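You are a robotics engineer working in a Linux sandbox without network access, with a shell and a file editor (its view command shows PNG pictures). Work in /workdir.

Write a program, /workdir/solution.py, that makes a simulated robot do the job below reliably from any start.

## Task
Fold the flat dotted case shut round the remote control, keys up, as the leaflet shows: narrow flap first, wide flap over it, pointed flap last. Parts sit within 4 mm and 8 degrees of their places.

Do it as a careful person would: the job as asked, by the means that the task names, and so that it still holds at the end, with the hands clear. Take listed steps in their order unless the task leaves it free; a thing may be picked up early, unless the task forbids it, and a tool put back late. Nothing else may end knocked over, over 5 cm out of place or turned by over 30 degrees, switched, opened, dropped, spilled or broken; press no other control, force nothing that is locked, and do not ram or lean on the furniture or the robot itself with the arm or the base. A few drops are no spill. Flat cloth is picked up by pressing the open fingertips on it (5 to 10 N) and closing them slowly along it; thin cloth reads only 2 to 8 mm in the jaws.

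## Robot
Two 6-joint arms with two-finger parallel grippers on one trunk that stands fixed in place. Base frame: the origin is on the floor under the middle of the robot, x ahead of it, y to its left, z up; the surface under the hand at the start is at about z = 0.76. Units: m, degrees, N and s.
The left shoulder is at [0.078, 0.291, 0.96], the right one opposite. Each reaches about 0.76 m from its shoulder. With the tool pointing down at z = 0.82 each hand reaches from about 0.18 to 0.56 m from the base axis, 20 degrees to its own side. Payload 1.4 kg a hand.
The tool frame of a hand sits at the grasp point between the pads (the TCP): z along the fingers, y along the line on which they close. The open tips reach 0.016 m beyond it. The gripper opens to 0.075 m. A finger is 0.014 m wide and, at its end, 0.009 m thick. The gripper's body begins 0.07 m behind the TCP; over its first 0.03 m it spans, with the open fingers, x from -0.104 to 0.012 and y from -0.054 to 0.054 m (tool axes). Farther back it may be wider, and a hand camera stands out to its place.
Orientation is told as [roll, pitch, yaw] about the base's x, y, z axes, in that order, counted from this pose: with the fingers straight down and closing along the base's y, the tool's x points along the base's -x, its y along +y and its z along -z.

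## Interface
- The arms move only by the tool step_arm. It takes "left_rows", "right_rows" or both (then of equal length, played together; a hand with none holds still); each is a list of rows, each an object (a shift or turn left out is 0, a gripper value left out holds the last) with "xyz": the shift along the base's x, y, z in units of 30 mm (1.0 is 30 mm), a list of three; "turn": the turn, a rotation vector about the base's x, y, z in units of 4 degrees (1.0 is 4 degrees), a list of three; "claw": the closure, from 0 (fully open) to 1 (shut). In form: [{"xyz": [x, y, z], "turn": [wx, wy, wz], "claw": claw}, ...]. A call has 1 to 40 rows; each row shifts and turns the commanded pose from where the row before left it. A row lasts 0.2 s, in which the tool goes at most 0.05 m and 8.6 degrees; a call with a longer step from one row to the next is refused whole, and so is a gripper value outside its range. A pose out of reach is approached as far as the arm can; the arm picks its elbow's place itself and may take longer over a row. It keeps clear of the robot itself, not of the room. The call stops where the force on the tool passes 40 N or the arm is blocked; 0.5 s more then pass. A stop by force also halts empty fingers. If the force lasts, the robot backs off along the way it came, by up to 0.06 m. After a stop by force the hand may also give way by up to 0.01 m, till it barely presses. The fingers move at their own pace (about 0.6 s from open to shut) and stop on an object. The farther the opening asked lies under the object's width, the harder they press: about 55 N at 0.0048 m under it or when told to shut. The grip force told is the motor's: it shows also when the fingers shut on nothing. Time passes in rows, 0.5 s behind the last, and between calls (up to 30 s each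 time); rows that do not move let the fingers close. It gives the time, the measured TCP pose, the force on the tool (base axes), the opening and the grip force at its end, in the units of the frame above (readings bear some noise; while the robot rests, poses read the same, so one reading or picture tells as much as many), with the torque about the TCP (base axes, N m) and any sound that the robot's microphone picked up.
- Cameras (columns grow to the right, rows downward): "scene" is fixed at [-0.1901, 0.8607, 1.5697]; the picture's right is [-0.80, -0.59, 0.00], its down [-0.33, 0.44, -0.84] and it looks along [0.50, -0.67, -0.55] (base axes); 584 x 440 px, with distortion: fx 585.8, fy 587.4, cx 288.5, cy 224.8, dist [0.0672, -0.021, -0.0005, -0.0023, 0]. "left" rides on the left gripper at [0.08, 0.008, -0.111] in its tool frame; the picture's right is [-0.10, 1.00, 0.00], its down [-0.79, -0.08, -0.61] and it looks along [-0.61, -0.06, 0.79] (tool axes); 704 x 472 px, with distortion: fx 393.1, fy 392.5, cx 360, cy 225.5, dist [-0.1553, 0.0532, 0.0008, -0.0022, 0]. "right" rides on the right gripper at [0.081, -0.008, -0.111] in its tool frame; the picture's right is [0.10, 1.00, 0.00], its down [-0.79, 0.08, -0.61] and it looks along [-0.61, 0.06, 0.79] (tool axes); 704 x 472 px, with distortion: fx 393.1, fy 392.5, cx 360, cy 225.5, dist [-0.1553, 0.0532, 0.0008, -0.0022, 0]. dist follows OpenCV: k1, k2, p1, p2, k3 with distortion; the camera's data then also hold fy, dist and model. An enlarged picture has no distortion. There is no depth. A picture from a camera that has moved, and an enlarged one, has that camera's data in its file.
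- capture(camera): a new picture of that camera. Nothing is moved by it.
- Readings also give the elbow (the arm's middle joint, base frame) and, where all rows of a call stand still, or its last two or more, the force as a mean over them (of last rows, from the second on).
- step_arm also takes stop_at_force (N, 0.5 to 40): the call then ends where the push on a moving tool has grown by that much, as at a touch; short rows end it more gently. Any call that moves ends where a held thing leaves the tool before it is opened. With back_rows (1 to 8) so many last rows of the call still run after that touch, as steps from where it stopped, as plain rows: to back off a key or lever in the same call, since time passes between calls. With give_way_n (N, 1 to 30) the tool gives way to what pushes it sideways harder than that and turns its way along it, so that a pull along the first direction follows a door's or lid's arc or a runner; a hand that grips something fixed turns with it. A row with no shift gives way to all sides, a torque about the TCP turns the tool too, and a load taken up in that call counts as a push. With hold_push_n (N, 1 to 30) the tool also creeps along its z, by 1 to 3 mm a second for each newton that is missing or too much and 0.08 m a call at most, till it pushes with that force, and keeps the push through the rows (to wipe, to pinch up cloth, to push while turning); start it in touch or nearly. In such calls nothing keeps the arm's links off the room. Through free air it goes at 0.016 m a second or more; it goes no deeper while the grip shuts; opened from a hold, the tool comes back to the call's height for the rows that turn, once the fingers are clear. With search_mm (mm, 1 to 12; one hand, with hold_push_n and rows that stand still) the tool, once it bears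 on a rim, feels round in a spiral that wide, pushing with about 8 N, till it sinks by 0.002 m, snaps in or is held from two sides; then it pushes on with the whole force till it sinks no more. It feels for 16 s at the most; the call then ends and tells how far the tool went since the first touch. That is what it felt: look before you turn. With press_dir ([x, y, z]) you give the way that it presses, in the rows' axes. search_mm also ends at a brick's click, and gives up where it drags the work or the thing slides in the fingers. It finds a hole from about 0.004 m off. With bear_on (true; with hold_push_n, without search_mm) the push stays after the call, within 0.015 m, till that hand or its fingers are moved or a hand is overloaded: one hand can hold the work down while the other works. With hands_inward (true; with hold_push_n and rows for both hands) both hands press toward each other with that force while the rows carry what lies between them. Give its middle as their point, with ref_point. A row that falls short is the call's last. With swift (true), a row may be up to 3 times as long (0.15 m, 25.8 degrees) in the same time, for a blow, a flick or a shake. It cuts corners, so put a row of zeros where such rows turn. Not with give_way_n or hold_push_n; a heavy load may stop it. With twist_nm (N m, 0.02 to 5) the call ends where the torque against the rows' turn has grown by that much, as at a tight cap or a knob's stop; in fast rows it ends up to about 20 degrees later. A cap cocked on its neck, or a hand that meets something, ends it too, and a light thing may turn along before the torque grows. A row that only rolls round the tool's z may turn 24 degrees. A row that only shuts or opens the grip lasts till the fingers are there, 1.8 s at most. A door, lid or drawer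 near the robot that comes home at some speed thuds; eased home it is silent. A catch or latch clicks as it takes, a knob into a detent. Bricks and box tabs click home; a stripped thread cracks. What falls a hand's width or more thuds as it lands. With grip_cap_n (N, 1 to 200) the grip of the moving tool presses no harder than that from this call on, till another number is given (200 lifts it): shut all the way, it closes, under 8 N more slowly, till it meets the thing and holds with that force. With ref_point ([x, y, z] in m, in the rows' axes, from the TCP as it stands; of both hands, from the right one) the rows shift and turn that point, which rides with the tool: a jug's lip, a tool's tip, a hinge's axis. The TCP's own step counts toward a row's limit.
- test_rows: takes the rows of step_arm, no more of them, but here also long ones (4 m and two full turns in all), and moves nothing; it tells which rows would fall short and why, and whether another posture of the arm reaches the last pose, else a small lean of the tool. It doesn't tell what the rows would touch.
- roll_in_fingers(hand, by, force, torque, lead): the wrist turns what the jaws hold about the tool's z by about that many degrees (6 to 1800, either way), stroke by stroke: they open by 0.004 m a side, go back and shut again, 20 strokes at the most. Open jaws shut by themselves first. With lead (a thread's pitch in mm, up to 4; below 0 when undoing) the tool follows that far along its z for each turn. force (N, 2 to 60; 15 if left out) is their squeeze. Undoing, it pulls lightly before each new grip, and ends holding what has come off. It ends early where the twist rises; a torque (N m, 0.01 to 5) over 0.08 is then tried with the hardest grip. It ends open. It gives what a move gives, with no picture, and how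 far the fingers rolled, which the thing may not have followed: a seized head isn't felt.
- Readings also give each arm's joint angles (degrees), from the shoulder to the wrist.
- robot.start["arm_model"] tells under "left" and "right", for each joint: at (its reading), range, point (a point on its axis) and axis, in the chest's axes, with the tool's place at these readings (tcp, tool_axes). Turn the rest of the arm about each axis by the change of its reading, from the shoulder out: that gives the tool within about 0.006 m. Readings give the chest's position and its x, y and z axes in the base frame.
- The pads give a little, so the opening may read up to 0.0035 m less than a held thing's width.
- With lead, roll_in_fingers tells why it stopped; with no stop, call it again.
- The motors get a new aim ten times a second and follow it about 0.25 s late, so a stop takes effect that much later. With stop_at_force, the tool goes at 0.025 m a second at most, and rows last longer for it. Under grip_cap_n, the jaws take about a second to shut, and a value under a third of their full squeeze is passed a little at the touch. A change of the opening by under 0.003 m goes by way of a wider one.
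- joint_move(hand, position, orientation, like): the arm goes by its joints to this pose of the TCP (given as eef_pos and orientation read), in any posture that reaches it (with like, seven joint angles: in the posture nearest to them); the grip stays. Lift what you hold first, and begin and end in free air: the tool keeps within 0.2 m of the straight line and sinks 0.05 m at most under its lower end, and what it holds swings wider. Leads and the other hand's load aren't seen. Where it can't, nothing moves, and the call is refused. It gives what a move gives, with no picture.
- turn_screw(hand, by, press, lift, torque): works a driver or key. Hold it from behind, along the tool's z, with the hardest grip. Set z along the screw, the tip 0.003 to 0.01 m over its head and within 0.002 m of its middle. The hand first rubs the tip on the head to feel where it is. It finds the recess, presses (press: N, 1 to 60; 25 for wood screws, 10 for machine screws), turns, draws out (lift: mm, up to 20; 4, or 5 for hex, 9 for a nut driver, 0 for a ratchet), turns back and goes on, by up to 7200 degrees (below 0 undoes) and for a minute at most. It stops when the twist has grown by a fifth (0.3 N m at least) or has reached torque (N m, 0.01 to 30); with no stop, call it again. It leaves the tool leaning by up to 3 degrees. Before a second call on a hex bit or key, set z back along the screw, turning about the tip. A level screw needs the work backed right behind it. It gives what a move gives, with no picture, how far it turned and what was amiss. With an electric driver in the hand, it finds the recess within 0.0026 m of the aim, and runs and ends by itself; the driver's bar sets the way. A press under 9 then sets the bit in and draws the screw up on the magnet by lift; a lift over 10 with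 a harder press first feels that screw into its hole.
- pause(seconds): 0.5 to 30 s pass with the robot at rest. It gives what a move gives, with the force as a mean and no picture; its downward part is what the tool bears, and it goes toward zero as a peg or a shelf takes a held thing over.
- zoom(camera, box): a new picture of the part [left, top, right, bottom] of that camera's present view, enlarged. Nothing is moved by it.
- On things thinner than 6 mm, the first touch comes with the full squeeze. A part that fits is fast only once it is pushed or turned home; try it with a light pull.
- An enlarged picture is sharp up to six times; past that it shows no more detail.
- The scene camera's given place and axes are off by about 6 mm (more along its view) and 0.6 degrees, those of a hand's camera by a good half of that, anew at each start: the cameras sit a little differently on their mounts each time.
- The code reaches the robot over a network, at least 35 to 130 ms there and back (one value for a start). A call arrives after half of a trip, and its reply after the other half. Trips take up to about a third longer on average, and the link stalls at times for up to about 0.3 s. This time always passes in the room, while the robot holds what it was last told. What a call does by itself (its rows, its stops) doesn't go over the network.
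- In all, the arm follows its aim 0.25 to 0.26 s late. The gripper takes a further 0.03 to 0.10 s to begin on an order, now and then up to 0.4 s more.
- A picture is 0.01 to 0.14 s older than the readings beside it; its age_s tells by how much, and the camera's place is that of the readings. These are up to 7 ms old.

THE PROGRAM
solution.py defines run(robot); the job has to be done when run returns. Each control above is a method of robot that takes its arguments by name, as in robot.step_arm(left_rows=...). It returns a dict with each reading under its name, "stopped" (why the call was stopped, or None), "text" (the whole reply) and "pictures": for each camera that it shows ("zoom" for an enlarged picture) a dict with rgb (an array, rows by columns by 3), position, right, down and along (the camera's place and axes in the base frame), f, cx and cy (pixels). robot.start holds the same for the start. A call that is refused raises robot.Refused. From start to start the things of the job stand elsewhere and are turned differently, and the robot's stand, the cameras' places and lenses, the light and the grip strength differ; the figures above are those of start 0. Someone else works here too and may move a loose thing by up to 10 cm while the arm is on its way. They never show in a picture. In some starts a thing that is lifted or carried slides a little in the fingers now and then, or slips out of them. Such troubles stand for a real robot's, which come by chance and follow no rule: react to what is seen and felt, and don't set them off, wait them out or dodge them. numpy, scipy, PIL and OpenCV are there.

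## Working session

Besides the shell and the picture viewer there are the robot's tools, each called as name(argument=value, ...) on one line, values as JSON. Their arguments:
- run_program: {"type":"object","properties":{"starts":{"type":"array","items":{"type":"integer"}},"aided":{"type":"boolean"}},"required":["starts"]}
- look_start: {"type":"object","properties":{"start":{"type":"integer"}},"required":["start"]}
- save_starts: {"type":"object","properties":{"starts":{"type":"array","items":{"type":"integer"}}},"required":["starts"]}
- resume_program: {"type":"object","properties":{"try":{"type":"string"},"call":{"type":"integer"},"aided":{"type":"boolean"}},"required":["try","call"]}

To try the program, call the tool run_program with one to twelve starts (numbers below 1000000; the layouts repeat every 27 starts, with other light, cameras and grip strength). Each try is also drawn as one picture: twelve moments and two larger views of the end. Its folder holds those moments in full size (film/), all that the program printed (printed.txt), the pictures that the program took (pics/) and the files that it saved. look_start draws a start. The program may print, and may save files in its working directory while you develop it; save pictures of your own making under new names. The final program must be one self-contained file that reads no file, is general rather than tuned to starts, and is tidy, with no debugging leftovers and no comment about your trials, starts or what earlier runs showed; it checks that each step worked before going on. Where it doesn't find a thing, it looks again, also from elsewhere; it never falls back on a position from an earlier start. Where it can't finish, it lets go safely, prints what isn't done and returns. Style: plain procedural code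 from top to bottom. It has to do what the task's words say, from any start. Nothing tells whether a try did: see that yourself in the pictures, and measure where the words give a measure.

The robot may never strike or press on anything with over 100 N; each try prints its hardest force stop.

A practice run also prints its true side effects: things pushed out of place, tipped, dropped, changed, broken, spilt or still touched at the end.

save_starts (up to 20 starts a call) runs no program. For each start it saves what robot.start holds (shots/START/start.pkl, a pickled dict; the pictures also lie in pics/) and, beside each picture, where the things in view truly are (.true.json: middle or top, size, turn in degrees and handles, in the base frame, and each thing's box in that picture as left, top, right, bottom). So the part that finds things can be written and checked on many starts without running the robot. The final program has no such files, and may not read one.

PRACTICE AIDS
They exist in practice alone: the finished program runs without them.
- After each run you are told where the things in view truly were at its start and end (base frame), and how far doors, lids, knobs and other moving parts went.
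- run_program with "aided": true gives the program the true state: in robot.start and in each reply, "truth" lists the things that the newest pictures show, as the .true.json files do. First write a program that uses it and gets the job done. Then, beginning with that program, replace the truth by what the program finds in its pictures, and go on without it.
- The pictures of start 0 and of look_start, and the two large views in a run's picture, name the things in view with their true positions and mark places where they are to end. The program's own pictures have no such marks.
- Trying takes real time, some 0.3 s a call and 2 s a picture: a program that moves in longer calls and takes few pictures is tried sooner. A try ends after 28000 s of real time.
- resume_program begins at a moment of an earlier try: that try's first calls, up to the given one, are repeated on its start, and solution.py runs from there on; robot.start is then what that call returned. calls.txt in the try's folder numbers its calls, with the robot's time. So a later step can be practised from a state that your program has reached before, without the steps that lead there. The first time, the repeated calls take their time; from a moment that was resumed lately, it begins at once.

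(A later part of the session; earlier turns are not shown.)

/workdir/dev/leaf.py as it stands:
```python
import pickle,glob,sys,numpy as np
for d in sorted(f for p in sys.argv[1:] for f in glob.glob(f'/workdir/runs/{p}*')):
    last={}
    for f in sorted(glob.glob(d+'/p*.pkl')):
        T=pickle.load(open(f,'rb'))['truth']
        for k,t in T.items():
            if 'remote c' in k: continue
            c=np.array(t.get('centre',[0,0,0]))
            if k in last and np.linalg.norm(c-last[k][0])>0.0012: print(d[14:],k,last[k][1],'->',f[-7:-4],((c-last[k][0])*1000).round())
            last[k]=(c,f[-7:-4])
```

```bash
cd /workdir; dev/S 036; python3 dev/leaf.py 036
```

```text
036_start11 #346 1187s choos drag drag CR:0,-1,4,-1 CR:2,-0,4,0 pNF:6/71 cNF:49/61 pWF:-0/71 cWF:61/28 pWS:85/30 pNS:85/61 sq:90/61/92/29 cWF:91/5 pNF:91/92 pWF:93/88 sq:92/92/92/89 pSE:31 pSE:91 pPF:1/73 cPF:50/56 pHE:91/56 pPF:91/89
   END T 92 92 91 89 91 91 89 c 373,102,762,65,t0 r -4,1,4,1,t0 | E 88 95 93 88 90 90 90 c 370,102,66 r 2.7,0.3,3.2,0.5
036_start14 #311 1079s ?r choos drag CR:-2,-0,4,0 pNF:12/61 cNF:50/57 pWF:0/73 cWF:80/6 pNS:86/58 sq:92/58/89/7 pNF:94/90 pWF:100/80 pWF:100/80 sq:96/87/92/88 pSE:29 pSE:91 pPF:12/62 cPF:50/60 pHE:91/60 pPF:91/90
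   END T 97 87 92 89 91 91 90 c 392,65,762,59,t0 r -3,1,4,0,t0 | E 95 88 92 88 89 89 89 c 406,57,59 r -2.3,0.3,3.1,-0.2
036_start16 #336 1106s rake choos drag CR:-1,-2,4,0 pNF:9/68 cNF:51/58 pWF:-0/64 cWF:73/15 pWS:90/15 pNS:81/59 sq:91/58/90/16 pNF:92/89 pWF:95/85 pWF:95/86 pWF:93/87 pWF:92/89 sq:95/88/91/89 pSE:26 pSE:91 pPF:13/61 cPF:60/49 pHE:91/49 pPF:90/90
   END T 95 88 91 90 91 90 90 c 374,-29,762,53,t0 r -1,-1,4,0,t0 | E 94 89 88 90 90 88 91 c 380,-26,413 r -0.4,-1.9,3.1,0.1
036_start18 #371 1507s ?r choos drag CR:-3,-1,4,0 CR:-1,1,4,0 pNF:0/71 cNF:48/58 pWF:5/68 ?c cWF:32/58 cWF:19/96 cWF:76/13 pWS:85/17 pNS:85/59 sq:91/59/89/11 pNF:91/93 pWF:92/89 sq:91/93/92/89 pSE:17 pSE:47 pSE:91 pPF:0/73 cPF:58/41 pHE:91/41 pPF:91/89
   END T 91 93 91 89 90 91 89 c 404,66,762,-145,t0 r -1,2,4,0,t0 | E 91 91 88 90 91 91 89 c 404,65,214 r -1.0,1.8,3.0,0.3
036_start19 #326 1150s choos drag CR:-3,-1,4,0 CR:2,-1,4,0 pNF:0/70 cNF:50/59 pWF:0/67 cWF:82/6 pNS:81/60 sq:98/60/92/-3 pNF:97/87 pNF:86/94 pNF:77/104 pWF:102/79 sq:90/94/92/89 pSE:74 pSE:91 pPF:7/68 cPF:61/48 pHE:91/48 pPF:91/90
   END T 90 94 91 89 91 91 90 c 449,27,762,-147,t0 r 1,-1,4,0,t0 | E 88 94 89 90 92 91 90 c 439,24,212 r 1.0,-0.0,3.0,-0.1
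036_start21 #372 1454s choos drag CR:3,-0,4,1 CR:0,0,4,1 pNF:0/74 cNF:30/80 cNF:48/62 [PRINT Setback: the plan to fold the wide flap keeps changing] pWF:-0/8 pWF:-0/44 pWF:0/73 ?c cWF:43/45 cWF:74/16 pWS:82/16 pNS:84/62 sq:92/62/89/5 pNF:89/95 pWF:100/79 sq:92/92/93/87 pSE:28 pSE:88 pPF:0/73 cPF:67/42 pHE:91/42 pPF:91/90
   END T 92 92 92 88 89 91 90 c 447,26,762,-127,t0 r -1,-1,4,0,t0 | E 90 92 89 88 88 90 90 c 439,17,231 r -0.4,-0.3,3.0,0.4
```

```bash
cd /workdir; ls; ls dev src; wc -l src/*; cp -r src dev/src_backup_036; cat dev/ed.py dev/S dev/C dev/L
```

```text
dev
pics
runs
shots
solution.py
src
start0
dev:
C
L
S
__pycache__
all.py
build.py
data.py
ed.py
exp.py
fits.pkl
found.pkl
hook.py
inhand.py
ld.py
leaf.py
lib.py
mont.py
multi.py
places.py
pushes.py
regress.py
remfit.py
show.py
src_backup_033
state.pkl
state2.pkl
state3.pkl
state4.pkl
t1.py
t10.py
t11.py
t12.py
t13.py
t14.py
t2.py
t3.py
t4.py
t5.py
t6.py
t7.py
t8.py
t9.py
table.py
top.py
views.py
vis.py
wrapper.py

src:
p1_model.py
p2_vision.py
p3_motion.py
p4_plan.py
p5_steps.py
p6_main.py
  268 src/p1_model.py
  383 src/p2_vision.py
  133 src/p3_motion.py
  344 src/p4_plan.py
  405 src/p5_steps.py
  200 src/p6_main.py
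 1733 total
import glob
def sub(a,b,f=None):
    fs=[f] if f else [g for g in sorted(glob.glob('/workdir/src/p*.py')) if a in open(g).read()]
    assert len(fs)==1,(fs,a)
    s=open(fs[0]).read(); assert s.count(a)==1,(s.count(a),a); open(fs[0],'w').write(s.replace(a,b))
def redo(start,end,new):
    """replace from start up to (not including) end"""
    fs=[g for g in sorted(glob.glob('/workdir/src/p*.py')) if start in open(g).read()]; assert len(fs)==1,(fs,start)
    s=open(fs[0]).read(); assert s.count(start)==1,start; a=s.index(start); b=s.index(end,a+len(start)) if end else len(s); open(fs[0],'w').write(s[:a]+new+s[b:])
#!/usr/bin/env python3
# one-paragraph summary per run: dev/S prefix
import sys,glob,re
for d in sorted(glob.glob('/workdir/runs/'+sys.argv[1]+'*'),key=lambda d:int(d.split('start')[1])):
    try: L=open(d+'/log.txt').read().split('\n')
    except: continue
    out=[]; T=None; E=None; t=''; cur=None; nF=0
    idx={'narrow side':(0,1),'narrow flap':(0,1),'wide side':(2,3),'wide flap':(2,3),'short end':(4,),'head end':(5,6),'pointed flap':(5,6)}
    def close():
        if cur is None: return
        a=(T or E or '').split()
        if cur[0] in('push','carry'): out.append(cur[0][0]+''.join(w[0] for w in cur[1].split()).upper()+':'+'/'.join(a[1+i] for i in idx[cur[1]]))
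        elif cur[0]=='squeeze': out.append('sq:'+'/'.join(a[1:5]))
        elif cur[0]=='carry_remote': out.append('CR:'+(a[11] if len(a)>11 else '?').replace(',t0',''))
        elif cur[0]!='look_at_remote': out.append(cur[0][:5])
    for l in L:
        m=re.search(r'\bT( -?[\dna]+){7} c \S+ r \S+',l)
        if m: T=m.group(0)
        m=re.search(r'\bE( -?\d+){7} c \S+( r \S+)?',l)
        if m: E=m.group(0)
        if ' False ' in l: out.append('?'+l.split()[1][0])
        m=re.match(r'#(\d+) t(\d+) > (\w+) ?([a-z]+ [a-z]+)?',l)
        if m: close(); cur=(m.group(3),m.group(4)); t=f'#{m.group(1)} {m.group(2)}s'
        if l.startswith('PRINT') and 'is shut' not in l or ' ! ' in l or 'Error' in l: out.append('['+l.strip()[:110]+']')
    close(); print(d[14:],t,' '.join(out)); print('   END',T,'|',E)
#!/usr/bin/env python3
# compact log: dev/C prefix [from-pattern] ; drops move lines whose true state did not change
import sys,subprocess,re
t=subprocess.run(['/workdir/dev/L']+sys.argv[1:2],capture_output=True,text=True).stdout
last=None; L=t.split('\n'); print(L[0]); L=L[1:]
if len(sys.argv)>2:
    i=next((i for i,l in enumerate(L) if re.search(sys.argv[2],l)),0); L=L[i:]
if len(sys.argv)>3:
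    i=next((i for i,l in enumerate(L) if re.search(sys.argv[3],l)),len(L)); L=L[:i+1]
for l in L:
    m=re.match(r'  #(\d+) ([lr]) (\d+) (T.*) F (.*)',l)
    if m:
        if m.group(4)==last: continue
        last=m.group(4)
    if l.startswith(('    ~','  File "/workdir/dev/hook','    ^')) or re.match(r'\s+[~^]+$',l): continue
    if ' | ' in l:
        a,b=l.split(' | '); l=a if b==last else l; last=b
    print(l.replace(',762,',',').replace(',t0',''))
#!/bin/bash
d=$(ls -d /workdir/runs/* | tail -1); [ -n "$1" ] && d=$(ls -d /workdir/runs/$1* | tail -1); echo $d; cat $d/log.txt
```

```bash
cd /workdir; cat src/p1_model.py src/p3*.py
```

```text
"""Fold the flat dotted case shut round the remote control.

The case, the remote and the leaflet are modelled as solids and fitted to the edges in the pictures. The same fit
learns how far the arms and cameras are off. Every fold is planned from the fitted state and looked at afterwards.
Lengths are in metres and angles in degrees.
"""
from itertools import product
from types import SimpleNamespace

import cv2
import numpy as np
from numpy.linalg import norm
from scipy.spatial import ConvexHull
from scipy.spatial.transform import Rotation

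st = SimpleNamespace()


class Trouble(Exception):
    pass


# ---------------------------------------------------------------- geometry

X, Y, UP = np.eye(3)
DOWNWARD = np.diag([-1.0, 1.0, -1.0])
TABLE_Z = 0.76
WORK_FAR, WORK_RIGHT, WORK_CORNER = 0.78, -0.47, 0.98


def spin(vector):
    return cv2.Rodrigues(np.radians(np.asarray(vector, float)))[0]


def spin_between(start, end):
    return np.degrees(Rotation.from_matrix(end @ start.T).as_rotvec())


def euler(angles):
    return spin(UP * angles[2]) @ spin(Y * angles[1]) @ spin(X * angles[0])


def euler_of(R):
    return Rotation.from_matrix(R).as_euler("xyz", degrees=True)


def wrap(degrees):
    return (degrees + 180) % 360 - 180


def heading(vector):
    return np.degrees(np.arctan2(vector[1], vector[0]))


def ray_at(level, degrees):
    return level * np.cos(np.radians(degrees)) + UP * np.sin(np.radians(degrees))


# ---------------------------------------------------------------- the arms

SIDE = {"left": 1, "right": -1}
JOINT_LOW = np.array([-148, -88, 14, -88, 2, -118.0])
JOINT_HIGH = np.array([173, 118, 175, 88, 178, 118.0])
JOINT_AT = np.array([[0.06, 0, 0.919], [0.08, 0, 0.96], [0.08, 0, 1.224], [0.02, 0, 1.469], [0.02, 0, 1.543],
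                     [0.02, 0, 1.543]])
JOINT_PLAY = np.array([0.27, 0.75, 0.52, 0.36, 0.24, 0.38])
TIP = 0.016
MAX_OPENING = 0.075


def chain(hand, q):
    """Tool position and axes, and each joint's point and axis."""
    s = SIDE[hand]
    R, shift, points, axes = np.eye(3), np.zeros(3), [], []
    for at, axis, turn in zip(JOINT_AT + Y * 0.3 * s, (-s * UP, Y, Y, Y, -s * X, Y), q):
        points.append(R @ at + shift)
        axes.append(R @ axis)
        R = R @ spin(axis * turn)
        shift = points[-1] - R @ at
    return R @ [0.064, 0.1337 * s, 1.543] + shift, R @ spin(X * 90 * s), np.array(points), np.array(axes)


def forward(hand, q):
    return chain(hand, q)[:2]


def inverse(hand, p, R):
    s = SIDE[hand]
    wrist = p - R @ [0.044, 0, 0.1663] - [0.06, 0.3 * s, 0.96]
    azimuth = np.arctan2(wrist[1], wrist[0])
    out = np.array([np.cos(azimuth), np.sin(azimuth), 0])
    pitch = np.arctan2(R[:, 2] @ out, R[2, 2]) % (2 * np.pi)
    r, h = wrist @ out - 0.02 - 0.074 * np.sin(pitch), wrist[2] - 0.074 * np.cos(pitch)
    upper, fore = 0.264, 0.25224
    cosine = (r * r + h * h - upper ** 2 - fore ** 2) / (2 * upper * fore)
    if abs(cosine) > 1:
        return None
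    shoulder = np.arctan2(r, h) - np.arctan2(fore * np.sqrt(1 - cosine ** 2), upper + fore * cosine)
    elbow = np.arccos(cosine) + np.radians(13.76)
    ahead = np.cos(pitch) * out - np.sin(pitch) * UP
    lean = np.pi / 2 + s * np.arcsin(R[1, 2] * out[0] - R[0, 2] * out[1])
    roll = -s * np.arctan2(ahead @ -R[:, 1], ahead @ R[:, 0])
    return np.degrees([-s * azimuth, shoulder, elbow, pitch - shoulder - elbow, lean, roll])


def weight_torques(hand, q):
    p, R, points, axes = chain(hand, q)
    masses = [(1.2, (points[1] + points[2]) / 2, 2), (1.0, (points[2] + points[3]) / 2, 3), (0.45, points[3], 4),
              (0.4, points[4], 5), (0.7, p - R @ [0.044, 0, 0.1], 6)]
    return sum(9.81 * mass * (np.arange(6) < carried) * ((at - points)[:, 0] * axes[:, 1] - (at - points)[:, 1] * axes[:, 0])
               for mass, at, carried in masses)


# ---------------------------------------------------------------- what is estimated

CASE, CREASES, REMOTE, LEAFLET, JITTER = (np.arange(*r) for r in ((0, 6), (6, 13), (13, 19), (19, 25), (25, 31)))
MOUNT = {"left": np.arange(31, 37), "right": np.arange(37, 43), "scene": np.arange(43, 49)}
OFFSET = {"left": np.arange(49, 55), "right": np.arange(55, 61)}
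SAG = {"left": np.arange(61, 67), "right": np.arange(67, 73)}
POSE_STEP = [1e-4] * 3 + [0.03] * 3
STEP = np.array(POSE_STEP + [0.03] * 7 + POSE_STEP * 6 + [0.03] * 24)
PLANAR = [0, 1, 5]
THINGS = np.r_[CASE, CREASES, REMOTE]


def assume(indices, values, spreads):
    """Forget what was known of these quantities and start from the given values."""
    st.x[indices] = values
    st.P[indices, :] = st.P[:, indices] = 0
    st.P[indices, indices] = np.square(spreads)


def doubt(indices, spreads):
    st.P[indices, indices] += np.square(spreads)


def spread(indices):
    return np.sqrt(st.P[indices, indices])


def assume_on_table(thing, place, yaw, metres, degrees):
    assume(thing, [place[0], place[1], TABLE_Z, 0, 0, yaw], [metres, metres, 0.0002, 0.1, 0.05, degrees])


def joint_error(hand, q, x):
    return x[OFFSET[hand]] + x[SAG[hand]] * weight_torques(hand, q)


# ---------------------------------------------------------------- the things as solids

TABLE, PINK, RED, BLACK, PAPER = range(5)
(BASE, NARROW_SIDE, NARROW_FLAP, WIDE_SIDE, WIDE_FLAP, SHORT_END, HEAD_END, POINTED_FLAP,
 REMOTE_BODY, LEAFLET_BODY) = range(10)
PANELS = list(range(8))
NAME = ["base", "narrow side", "narrow flap", "wide side", "wide flap", "short end", "head end", "pointed flap"]
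SKIN = 0.0014
HINGE_Z = 0.0017
FLOOR = HINGE_Z + SKIN
REMOTE_TOP = 0.016
RED_KEY = np.array([-0.068, -0.012, 0.017])
LENGTH = [0, 0.0234, 0.044, 0.0273, 0.0548, 0.0283, 0.0313, 0.062]
MOST_FOLDED = [108, 106, 108, 106, 92, 92, 100]
HALF_WIDTH = [0, 0.0908, 0.0908, 0.0908, 0.0908, 0.0287, 0.0287, 0.027]
HINGE = {NARROW_SIDE: (BASE, -90, 0.027), NARROW_FLAP: (NARROW_SIDE, 0, LENGTH[NARROW_SIDE]),
         WIDE_SIDE: (BASE, 90, 0.027), WIDE_FLAP: (WIDE_SIDE, 0, LENGTH[WIDE_SIDE]),
         SHORT_END: (BASE, 180, 0.093), HEAD_END: (BASE, 0, 0.093), POINTED_FLAP: (HEAD_END, 0, LENGTH[HEAD_END])}


def solid(rings, spacing=0.008):
    """The convex hull of some outlines, with points along those outlines."""
    rings = np.array(rings, float)
    points, ways = [], []
    for ring in rings:
        for a, b in zip(ring, np.roll(ring, -1, 0)):
            n = max(1, round(norm(b - a) / spacing))
            points += [a + (b - a) * (i + 0.5) / n for i in range(n)]
            ways += [(b - a) / n] * n
    planes = np.unique(ConvexHull(rings.reshape(-1, 3)).equations.round(6), axis=0)
    return SimpleNamespace(planes=planes, points=np.array(points), ways=np.array(ways))


def sheet(outline):
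    return solid([[(a, b, z) for a, b in outline] for z in (-SKIN, SKIN)])


def rectangle(start, end, half):
    return [(start, -half), (end, -half), (end, half), (start, half)]


def remote_ring(inset, z, corner=0.0125):
    return [np.array([a * (0.0876 - corner), b * (0.0226 - corner), z]) + spin(UP * (90 * k + t))[:, 0] * (corner - inset)
            for k, (a, b) in enumerate([(1, 1), (-1, 1), (-1, -1), (1, -1)]) for t in (0, 30, 60, 90)]


def on_leaflet(across, up):
    return Y * across + ray_at(X, 117) * up


SOLIDS = ([sheet(rectangle(-0.093, 0.093, 0.027))]
          + [sheet(rectangle(0, LENGTH[i], HALF_WIDTH[i])) for i in range(1, 7)]
          + [sheet([(0, -0.027), (0.03, -0.027), (LENGTH[POINTED_FLAP], 0), (0.03, 0.027), (0, 0.027)]),
             solid([remote_ring(*ring) for ring in ((0.0027, 0.0012), (0, 0.005), (0, 0.0127), (0.002, 0.0154))]),
             solid([[on_leaflet(a, b) - X * depth for a, b in ((-0.21, 0), (0.21, 0), (0.21, 0.297), (-0.21, 0.297))]
                    for depth in (0, 0.003)], 0.02)])


def crease(panel):
    return CREASES[panel - 1]


def angle(panel):
    return st.x[crease(panel)]


def elevation(panel):
    return 0 if panel == BASE else angle(panel) + elevation(HINGE[panel][0])


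def outward(panel):
    parent, turn, _ = HINGE[panel]
    return spin(UP * (st.x[CASE[5]] + turn))[:, 0] if parent == BASE else outward(parent)


def changed(indices, values, x=None):
    x = (st.x if x is None else x).copy()
    x[indices] = values
    return x


def frames(x):
    """Axes and origin of each solid. A panel's x runs away from its crease and its z out of its inner face.
    The remote's x runs away from its red key; once it lies in the case, its pose is counted from the case's."""
    R = euler(x[CASE[3:]])
    poses = [(R, x[CASE[:3]] + R[:, 2] * HINGE_Z)]
    for panel, (parent, turn, reach) in HINGE.items():
        R, origin = poses[parent]
        R = R @ spin(UP * turn)
        poses.append((R @ spin(-Y * x[crease(panel)]), origin + R[:, 0] * reach))
    return poses + [(euler(pose[3:]), pose[:3]) for pose in (x[REMOTE] + x[CASE] * st.remote_in, x[LEAFLET])]


def placed(poses, owner, local):
    R, origin = np.array([pose[0] for pose in poses]), np.array([pose[1] for pose in poses])
    return np.einsum("nij,nj->ni", R[owner], local) + origin[owner]


def outline_of(parts, x):
    poses = frames(x)
    return np.vstack([SOLIDS[part].points @ poses[part][0].T + poses[part][1] for part in parts])


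def cast(eye, rays, poses, parts):
    """What each ray meets first: its colour, its distance and the solid."""
    colour, depth, owner = np.full(len(rays), TABLE), np.full(len(rays), 9.0), np.full(len(rays), -1)
    for part in parts:
        R, origin = poses[part]
        planes = SOLIDS[part].planes
        slope = rays @ R @ planes[:, :3].T
        t = -(planes[:, :3] @ ((eye - origin) @ R) + planes[:, 3]) / np.where(slope == 0, 1e-9, slope)
        enter = np.where(slope < 0, t, -9)
        near = enter.max(1)
        hit = (near < np.where(slope >= 0, t, 9).min(1)) & (near < depth) & (near > 0)
        inner = planes[enter[hit].argmax(1), 2] > 0.9
        colour[hit] = {REMOTE_BODY: BLACK, LEAFLET_BODY: PAPER}.get(part, np.where(inner, PINK, RED))
        depth[hit], owner[hit] = near[hit], part
    return colour, depth, owner


# ---------------------------------------------------------------- moving

def start_up(robot):
    st.robot, st.reply = robot, robot.start
    st.x, st.P = np.zeros(len(STEP)), np.eye(len(STEP))
    st.present, st.remote_in, st.holding, st.glimpse, st.seen_by, st.arm = [], False, None, None, None, {}
    st.bare, st.free = np.zeros(MAP.shape[:2], bool), np.zeros(MAP.shape[:2], np.float32)
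    assume(CREASES, 13.5, [4, 1.5, 4, 1.5, 1.5, 2, 1.5])
    assume(MOUNT["scene"], 0, [0.005, 0.005, 0.009, 0.5, 0.5, 0.5])
    for hand in SIDE:
        assume(MOUNT[hand], 0, [0.0022, 0.0022, 0.004, 0.25, 0.25, 0.25])
        assume(OFFSET[hand], 0, [1.8, 2.2, 2.2, 2.8, 1.8, 2.0])
        assume(SAG[hand], [0, 0.03, 0.03, 0.6, 0.4, 0], [0.01, 0.08, 0.08, 0.35, 0.6, 0.3])
        st.arm[hand] = SimpleNamespace(lead=np.array([-JOINT_PLAY, JOINT_PLAY]), way=np.zeros(6, int), finger_fits=0,
                                       command=forward(hand, read_joints(hand, st.reply)))


def joints_now(hand):
    q = read_joints(hand, st.reply)
    return q + joint_error(hand, q, st.x)


def tool_now(hand):
    return forward(hand, joints_now(hand))


def opening_now(hand):
    return st.reply[hand + "_grip_width"]


def play_rows(hand, rows, **options):
    """Send the rows. False where the arm stopped short of their end."""
    for first in range(0, len(rows), 40):
        st.reply = st.robot.step_arm(**{hand + "_rows": rows[first:first + 40]}, **options)
        if st.reply["stopped"] or "out of reach" in st.reply["text"]:
            st.arm[hand].command = forward(hand, read_joints(hand, st.reply))
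            return False
    return True


def rows_to(hand, q):
    """Rows that take the commanded pose to these joint readings."""
    arm = st.arm[hand]
    p, R = forward(hand, q)
    shift, turn = p - arm.command[0], spin_between(arm.command[1], R)
    n = int(max(norm(shift) / 0.045, norm(turn) / 8)) + 1
    arm.command = p, R
    return [{"xyz": list(shift / n / 0.03), "turn": list(turn / n / 4)} for _ in range(n)]


def reading_for(hand, q):
    return q - joint_error(hand, q - joint_error(hand, q, st.x), st.x)


def follow(hand, path, free=True, opening=None, **options):
    """Run through these true joint angles, leading each joint by its friction in the way that it turns."""
    arm, rows, each = st.arm[hand], [], np.arange(6)
    before = start = read_joints(hand, st.reply)
    for q in path:
        q = reading_for(hand, q)
        way = np.where(abs(q - before) > 0.02, q > before, arm.way)
        if ((way != arm.way) & (abs(q - before) > 0.12)).any() and len(path) > 1:
            rows += rows_to(hand, before + arm.lead[way, each])
        rows += rows_to(hand, q + arm.lead[way, each])
        arm.way, before = way, q
    if opening is not None:
        rows[0]["claw"] = claw_for(opening)
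    done = play_rows(hand, rows + [{}], **options)
    if done and free:
        miss = (read_joints(hand, st.reply) - before) * (abs(before - start) > 1)
        arm.command = forward(hand, before + arm.lead[arm.way, each] + miss * (abs(miss) > 0.9))
        arm.lead[arm.way, each] -= 0.25 * miss.clip(-0.5, 0.5)
        arm.lead = arm.lead.clip([-JOINT_PLAY - 0.7, JOINT_PLAY - 0.7], [-JOINT_PLAY + 0.7, JOINT_PLAY + 0.7])
    return done


def between(start, end, step, turn):
    vector = spin_between(start[1], end[1])
    n = int(max(norm(end[0] - start[0]) / step, norm(vector) / turn)) + 1
    return [(start[0] + (end[0] - start[0]) * k / n, spin(vector * k / n) @ start[1]) for k in range(1, n + 1)]


def glide(hand, poses, step=0.012, turn=5, **options):
    """Move the tool through these poses on straight lines."""
    poses = [tool_now(hand)] + list(poses)
    path = [inverse(hand, *pose) for a, b in zip(poses, poses[1:]) for pose in between(a, b, step, turn)]
    if any(q is None for q in path):
        raise Trouble("a move is out of reach")
    return follow(hand, path, **options)


def nudge(hand, pose):
    """A small step of the fingertips to the pose that also makes up for what they are off by. The shoulder
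    sticks most, so it is left at rest where the wrist is bent enough to stand in for it."""
    arm, q = st.arm[hand], joints_now(hand)
    p, R, points, axes = chain(hand, q)
    tip = p + R[:, 2] * TIP
    effect = np.vstack([np.radians(np.cross(axes, tip - points)).T, axes.T * 0.0006])
    effect[:, 1] *= abs(q[3] + 14) < 25
    wish = np.r_[pose[0] + pose[1][:, 2] * TIP - tip, spin_between(R, pose[1]) * 0.0006]
    turn = 0.9 * np.linalg.solve(effect.T @ effect + 1e-7 * np.eye(6), effect.T @ wish)
    command = read_command(hand) + turn
    command[1] = read_joints(hand, st.reply)[1] + turn[1] + np.interp(turn[1], (-0.15, 0.15), arm.lead[:, 1])
    arm.way = np.where(abs(turn) > 0.05, turn > 0, arm.way)
    play_rows(hand, rows_to(hand, command) + [{}])


def read_command(hand):
    q = inverse(hand, *st.arm[hand].command)
    return read_joints(hand, st.reply) if q is None else q


def settle(hand, pose, within=0.0013):
    for _ in range(5):
        if norm(tool_now(hand)[0] - pose[0]) > within:
            nudge(hand, pose)


def claw_for(opening):
    return float(np.clip(1 - opening / MAX_OPENING, 0, 1))


def set_jaws(hand, opening, force=200):
    play_rows(hand, [{"claw": claw_for(opening)}] * (5 if force < 200 else 2), grip_cap_n=force)


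def swing(hand, q, opening=None):
    """Go to these joint angles on a straight line in joint space."""
    start = joints_now(hand)
    n = int(max(abs(q - start).max() / 7, norm(forward(hand, q)[0] - forward(hand, start)[0]) / 0.035)) + 1
    return follow(hand, [start + (q - start) * k / n for k in range(1, n + 1)], opening=opening)
```

```bash
cd /workdir; cat src/p4_plan.py
```

```text
# ---------------------------------------------------------------- keeping clear

HAND_BALLS = np.array([(x, y, z, 0.004) for x, y, z in product((-0.1, -0.045, 0.008), (-0.05, 0, 0.05), (-0.074, -0.096))]
                      + [(0.088, 0, -0.121, 0.03), (0.05, 0, -0.105, 0.015), (-0.044, 0, -0.13, 0.04),
                         (-0.044, 0, -0.166, 0.045)])
FINGER_BALLS = np.array([(x, y, z, 0.001) for z, thick in zip(np.linspace(0.015, -0.057, 7), (6, 7, 8, 10, 14, 19, 24))
                         for x in np.linspace(0.005, 0.7 * z - 0.018, 3) for y in (0.001, thick / 1000)])
SHUT_FINGERS = np.vstack([FINGER_BALLS[:, :3], FINGER_BALLS[:, :3] * [1, -1, 1]])
BODY = slice(2 * len(FINGER_BALLS), None)
CHEST_X = 0.15
PARKED = {hand: inverse(hand, np.array([0.24, 0.39 * s, 1.0]), DOWNWARD) for hand, s in SIDE.items()}


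def other(hand):
    return "left" if hand == "right" else "right"


def arm_balls(hand, q, opening):
    """Centres and radii of balls that cover the fingers, the hand and the forearm, in that order."""
    p, R, joints, _ = chain(hand, q)
    fingers = FINGER_BALLS + [0, opening / 2, 0, 0]
    balls = np.vstack([fingers, fingers * [1, -1, 1, 1], HAND_BALLS])
    forearm = joints[3] + np.arange(5)[:, None] / 4 * (joints[2] - joints[3])
    return np.vstack([p + balls[:, :3] @ R.T, forearm]), np.r_[balls[:, 3], [0.045] * 5]


PARKED_BALLS = {hand: [values[BODY] for values in arm_balls(hand, PARKED[hand], MAX_OPENING)] for hand in SIDE}


def gap_to(parts, poses, centres, radii=0.0):
    gaps = [((centres - poses[part][1]) @ poses[part][0] @ SOLIDS[part].planes[:, :3].T + SOLIDS[part].planes[:, 3]).max(1)
            for part in parts]
    return (np.min(gaps, 0) - radii).min() if gaps else 1.0


def clearance(hand, centres, radii, poses):
    """The least gap to the table, the other arm, the leaflet and the bounds of the work area.
    The fingers may meet the table."""
    x, y, z = centres.T
    idle, idle_radii = PARKED_BALLS[other(hand)]
    return min((z - radii)[BODY].min() - TABLE_Z,
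               (norm(centres[BODY, None] - idle, axis=2) - radii[BODY, None] - idle_radii).min() - 0.02,
               gap_to([LEAFLET_BODY], poses, centres, radii) - 0.005,
               y.min() - WORK_RIGHT + 0.02, (WORK_CORNER - x + y).min() + 0.02)


def Plan(hand, poses, opening=MAX_OPENING, cost=0.0, avoid=(), **more):
    return SimpleNamespace(hand=hand, poses=poses, opening=opening, cost=cost, avoid=avoid, **more)


def ease(plan, solids, needed=0.0):
    """How comfortably the arm takes the poses of a plan: 1 is ample, under 0 is impossible."""
    least, path = 1.0, []
    for pose in plan.poses[:2] + plan.poses[:1:-1]:
        path.append(inverse(plan.hand, *pose))
        if path[-1] is None:
            return -9.0
        read = path[-1] - st.x[OFFSET[plan.hand]]
        least = min(least, (np.minimum(read - JOINT_LOW, JOINT_HIGH - read).min() - 6) / 15)
        if least < needed:
            return least
    for q in path:
        centres, radii = arm_balls(plan.hand, q, plan.opening)
        least = min(least, clearance(plan.hand, centres, radii, solids) / 0.02,
                    ((centres[:, 0] - radii)[:-5].min() - CHEST_X) / 0.02,
                    (gap_to(plan.avoid, solids, centres, radii) - 0.002) / 0.008)
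        if least < needed:
            break
    return least


def best_plan(plans, cost_a_degree=0.0025):
    """The plan that is comfortable, cheap and near, or None."""
    solids, best, now = frames(st.x), None, {hand: joints_now(hand) for hand in SIDE}
    plans = list(plans)
    for plan in plans:
        q = inverse(plan.hand, *plan.poses[0])
        plan.cost += 9 if q is None else abs(q - now[plan.hand]).max() * cost_a_degree
    for plan in sorted(plans, key=lambda plan: plan.cost):
        if best and 1 - plan.cost <= best.worth:
            break
        plan.ease = ease(plan, solids, max(0, best.worth + plan.cost) if best else 0)
        plan.worth = plan.ease - plan.cost
        if plan.ease > 0 and (not best or plan.worth > best.worth):
            best = plan
    return best


def raised(q, by):
    by = np.clip(q[1] + 10, 0, by)
    return np.clip(q + np.array([0, -by, 0.3 * by, 0.7 * by, 0, 0]), JOINT_LOW + 4, JOINT_HIGH - 10)


def route_to(hand, goal, opening):
    """Joint angles to pass through on the way to the goal: the directest route that keeps clear, or the clearest."""
    start, solids = joints_now(hand), frames(st.x)
    things = [part for part in st.present if part != LEAFLET_BODY]

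    def gap(q):
        both = [arm_balls(hand, q, width) for width in (opening, opening_now(hand))]
        return min(min(clearance(hand, *balls, solids), gap_to(things, solids, *balls), balls[0][:, 2].min() - TABLE_Z)
                   for balls in both)

    ends = [(gap(q) - 0.003, q) for q in (start, goal)]

    def shortfall(route):
        return max(0, *(min(0.025, *(near + abs(q - end).max() * 0.0005 for near, end in ends)) - gap(q)
                        for a, b in zip([start] + route, route) for q in np.linspace(a, b, 3 + int(abs(b - a).max() / 5))))

    routes = [[goal]] + [[raised(start, by), raised(goal, by), goal] for by in (10, 20)]
    routes += [[raised(start, 15), np.r_[q[0], PARKED[hand][1:4], q[4:]], raised(goal, 15), goal] for q in (start, goal)]
    return next((route for route in routes if shortfall(route) == 0), None) or min(routes, key=shortfall)


def go_to(hand, goal, opening):
    for q in route_to(hand, goal, opening):
        if not swing(hand, q, opening):
            raise Trouble("the %s arm was stopped on its way" % hand)


def park(hand):
    if abs(joints_now(hand) - PARKED[hand]).max() > 6:
        go_to(hand, PARKED[hand], MAX_OPENING)


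def travel(hand, pose, opening):
    """Bring the hand to a pose in free air, the other hand being out of the way."""
    park(other(hand))
    go_to(hand, inverse(hand, *pose), opening)


def lifted(pose, height):
    return pose[0] + UP * height, pose[1]


def summit(x):
    return outline_of(PANELS, x)[:, 2].max()


def above(pose, height):
    """The pose raised until the fingertips are well over that height."""
    return lifted(pose, max(0.0, height + 0.02 + TIP - pose[0][2]))


# ---------------------------------------------------------------- looking

CAMERA_AT = np.array([0.08, 0, -0.111])


def view(hands, target, distance=0.27, unlike=(), facing=0 * UP):
    """Bring the target into a hand's camera just above the fingertips: along the crease of a panel that faces that way,
    and from another side than in the poses to be unlike."""
    plans, lowest = [], summit(st.x) + 0.035
    for scale, yaw, pitch, roll in product((1, 1.2), range(-180, 180, 20), (0, -20, -35), (0, -25, 25)):
        R = euler([roll, pitch, yaw]) @ DOWNWARD
        sight = R @ [-0.44, 0, 0.898]
        p = target - R @ CAMERA_AT - distance * scale * sight
        cost = (1.5 * (1 + R[2, 2]) + scale + 1.5 * abs(sight @ facing + 0.15) + max(0, sight @ facing)
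                + sum(max(0, np.trace(R.T @ pose[1]) - 2) for pose in unlike))
        if p[2] > lowest:
            plans += [Plan(hand, [(p, R)], cost=cost) for hand in hands]
    plan = best_plan(plans)
    if not plan:
        raise Trouble("no hand can get a view")
    travel(plan.hand, plan.poses[0], MAX_OPENING)
    return plan


def take_picture(name):
    data = st.robot.capture(camera=name)["pictures"][name]
    pic = picture_from(name, data, st.reply)
    if name in SIDE:
        doubt(OFFSET[name], [0.03, 0.03, 0.04, 0.08, 0.08, 0.08])
        if pic.opening > 0.07 and st.arm[name].finger_fits < 3:
            st.arm[name].finger_fits += fit_fingers(pic)
            pic = picture_from(name, data, st.reply)
    return pic


def case_middle():
    return st.x[CASE[:3]] + UP * 0.015


def remote_place():
    R, at = frames(st.x)[REMOTE_BODY]
    return np.array([at[0], at[1], heading(R[:, 0])])


def remote_shows():
    return bool(st.remote_in and elevation(NARROW_FLAP) < 140)


def match_case(pic):
    """Bring the estimate of the case up to date. True if it was seen, False if it is not there, None if out of sight."""
    parts, clues = PANELS + [REMOTE_BODY] * remote_shows(), colour_clues(pic)
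    best = fit(pic, parts, st.x)
    if clues is None or best.seen.sum() < 25:
        return None
    flaws = lambda result: np.add(misfit(pic, clues, result.x), 0.3 * (1 - result.share))
    starts = [refolded(pic, clues, best.x)]
    starts += [changed(k, max(0, best.x[k] - 15), best.x) for k in CREASES if spread(k) > 6]
    if best.share < 0.85:
        starts.append(slid(pic, clues, st.x))
    if flaws(best)[0] > 0.12:
        yaws = st.x[CASE[5]] + np.arange(-48, 49, 4)
        places = [changed(CASE[PLANAR], place) for place in sweep(pic, case_layers(pic), st.x[CASE], 0.14, yaws, 0.005)]
        shifted = slid(pic, clues, min(places, key=lambda x: misfit(pic, clues, x)[1]))
        starts += [shifted, refolded(pic, clues, shifted), refolded(pic, clues, st.x)]
    rivals = [fit(pic, parts, x) for x in starts if (abs(x - best.x) / STEP).max() > 50]
    best = min([best] + rivals, key=lambda result: flaws(result)[1] + 0.025 * min(1, surprise(result.x)))
    if best.share < 0.55 or best.share < 0.78 and flaws(best)[0] > 0.35:
        return False
    adopt(best)
    st.seen_by = pic.name
    if not st.remote_in:
        note_free_table(pic)
    return True


def key_end(pic, x):
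    """1 if the remote's red key shows where it should, -1 if it shows at the other end, else 0."""
    (R, at), camera = frames(x)[REMOTE_BODY], camera_pose(pic, x)
    r, g, _ = pic.rgb.transpose(2, 0, 1)
    redness = lambda points: sample((r - g) / (r + g + 20) * pic.clear, project(pic, camera, at + points @ R.T))
    patch = np.array(list(product((-0.003, 0, 0.003), (-0.002, 0, 0.002), [0]))) + RED_KEY
    here, there = (np.sort(redness(patch * [s, s, 1]))[-3] for s in (1, -1))
    plain = np.median(redness(np.linspace(RED_KEY * [1, 0, 1], RED_KEY * [-1, 0, 1], 15)))
    return int(np.sign(here - there)) * (max(here, there) - max(plain, min(here, there)) > 0.12)


def assume_remote_lies(place, yaw, metres, degrees):
    """The remote lies about there: flat on the table, or not so surely flat on the case."""
    assume_on_table(REMOTE, place, yaw, metres, degrees)
    if on_map(map_of(PANELS), st.x[None, REMOTE[:3]])[0]:
        assume(REMOTE[2:5], [TABLE_Z + FLOOR, 0, 0], [0.002, 3, 3])


def match_remote(pic, radius=0.16):
    """Bring the estimate of the remote up to date. True if it was seen: with its red key, or else just where it was."""
    known = st.x.copy(), st.P.copy()
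    results = [fit(pic, [REMOTE_BODY], st.x)]

    def likeness(result):
        key = abs(key_end(pic, result.x))
        return (result.share > 0.6 - 0.15 * key and result.met.sum() > 16) * result.share ** 2 * result.met.sum() * (1 + key)

    if REMOTE_BODY not in st.present or not likeness(results[0]) or results[0].share < 0.8:
        for ground in (pic.light, pic.blue):
            for x, y, yaw in sweep(pic, remote_layers(ground), known[0][REMOTE], radius, np.arange(0, 180, 4), 0.005, 3):
                assume_remote_lies((x, y), yaw, 0.02, 8)
                results.append(fit(pic, [REMOTE_BODY], st.x))
        st.x, st.P = known
    best = max(results, key=likeness)
    shift = (best.x - st.x)[REMOTE]
    stayed = REMOTE_BODY in st.present and norm(shift[:2]) < 0.012 and abs(wrap(2 * shift[5])) < 16
    st.glimpse = best.x[REMOTE[:2]] if likeness(best) else None
    end = key_end(pic, best.x) or stayed * (1 if abs(wrap(shift[5])) < 90 else -1)
    if likeness(best) and end:
        adopt(best)
        st.present = sorted({*st.present, REMOTE_BODY})
        if end < 0:
            assume(REMOTE, st.x[REMOTE] * [1, 1, 1, -1, -1, 1] + [0, 0, 0, 0, 0, 180], spread(REMOTE) * 2)
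    return bool(likeness(best) and end)


def find_on_table(pic, thing, parts, layers, yaws, cell):
    """Search the whole work area of a picture for a thing."""
    results = []
    for x, y, yaw in sweep(pic, layers, (0.55, 0.05), 0.32, yaws, cell):
        assume_on_table(thing, (x, y), yaw, 0.02, 5)
        results.append(fit(pic, parts, st.x))
    adopt(results[0] if thing is LEAFLET else max(results, key=lambda result: result.share * result.met.sum()))


def look_at_case(hands, distance=0.27, unlike=(), panel=BASE):
    """Look at the case and that panel of it, from farther off and from other sides if need be.
    Gives the pose that it was seen from."""
    tried, found = list(unlike), True
    for attempt in range(5):
        if attempt == 3:
            for hand in SIDE:
                park(hand)
            pic = take_picture("scene")
            find_on_table(pic, CASE, PANELS, case_layers(pic), np.arange(0, 360, 6), 0.007)
        facing = 0 * UP if panel == BASE else outward(panel)
        target = case_middle() + 0.04 * facing * abs(facing @ outward(HEAD_END))
        plan = view(hands if attempt < 2 else SIDE, target, distance + 0.05 * min(attempt, 2) * (not found), tried, facing)
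        found = match_case(take_picture(plan.hand))
        if found and (panel == BASE or attempt > 1 or spread(crease(panel)) < 4):
            return plan.poses[0]
        tried.append(plan.poses[0])
    raise Trouble("the case is not to be seen")


def look_at_remote():
    """Look where the remote is thought to be, then over the rest of the table, following up each glimpse of it."""
    spots = [(0.55, -0.17), (0.45, -0.28), (0.62, -0.1), (0.42, -0.05), (0.45, 0.15)]
    spot, tried = st.x[REMOTE[:2]], []
    for attempt in range(10):
        plan = view(SIDE, np.r_[spot, TABLE_Z], 0.27 if REMOTE_BODY in st.present or st.glimpse is not None else 0.38, tried[-3:])
        tried.append(plan.poses[0])
        pic = take_picture(plan.hand)
        match_case(pic)
        if match_remote(pic, 0.24):
            return True
        if st.glimpse is not None and attempt % 4 < 3:
            spot = st.glimpse
        elif attempt:
            spots = spots[1:] + spots[:1]
            spot = spots[-1]
        if attempt:
            st.present = [part for part in st.present if part != REMOTE_BODY]
        if REMOTE_BODY not in st.present:
            assume_on_table(REMOTE, spot, 0, 0.1, 90)
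    return False


def find_remote():
    if not look_at_remote():
        raise Trouble("the remote is not to be seen with its keys up")


def approach(make_plans, what, for_remote=False):
    """Go to the beginning of the best plan and look again from there, until the plan still holds after the look."""
    sure = False
    for _ in range(5):
        plan = best_plan(make_plans())
        if not plan:
            raise Trouble("no hand can reach to " + what)
        p, R = tool_now(plan.hand)
        if sure and norm(p - plan.poses[0][0]) < 0.02 and norm(spin_between(R, plan.poses[0][1])) < 8:
            return plan
        travel(plan.hand, plan.poses[0], plan.opening)
        pic = take_picture(plan.hand)
        case_lost = match_case(pic) is False or not for_remote and st.seen_by != plan.hand
        remote_lost = for_remote and not match_remote(pic)
        if case_lost:
            look_at_case([plan.hand])
        if remote_lost:
            find_remote()
        sure = not (case_lost or remote_lost)
    raise Trouble("the plan to %s keeps changing" % what)
```

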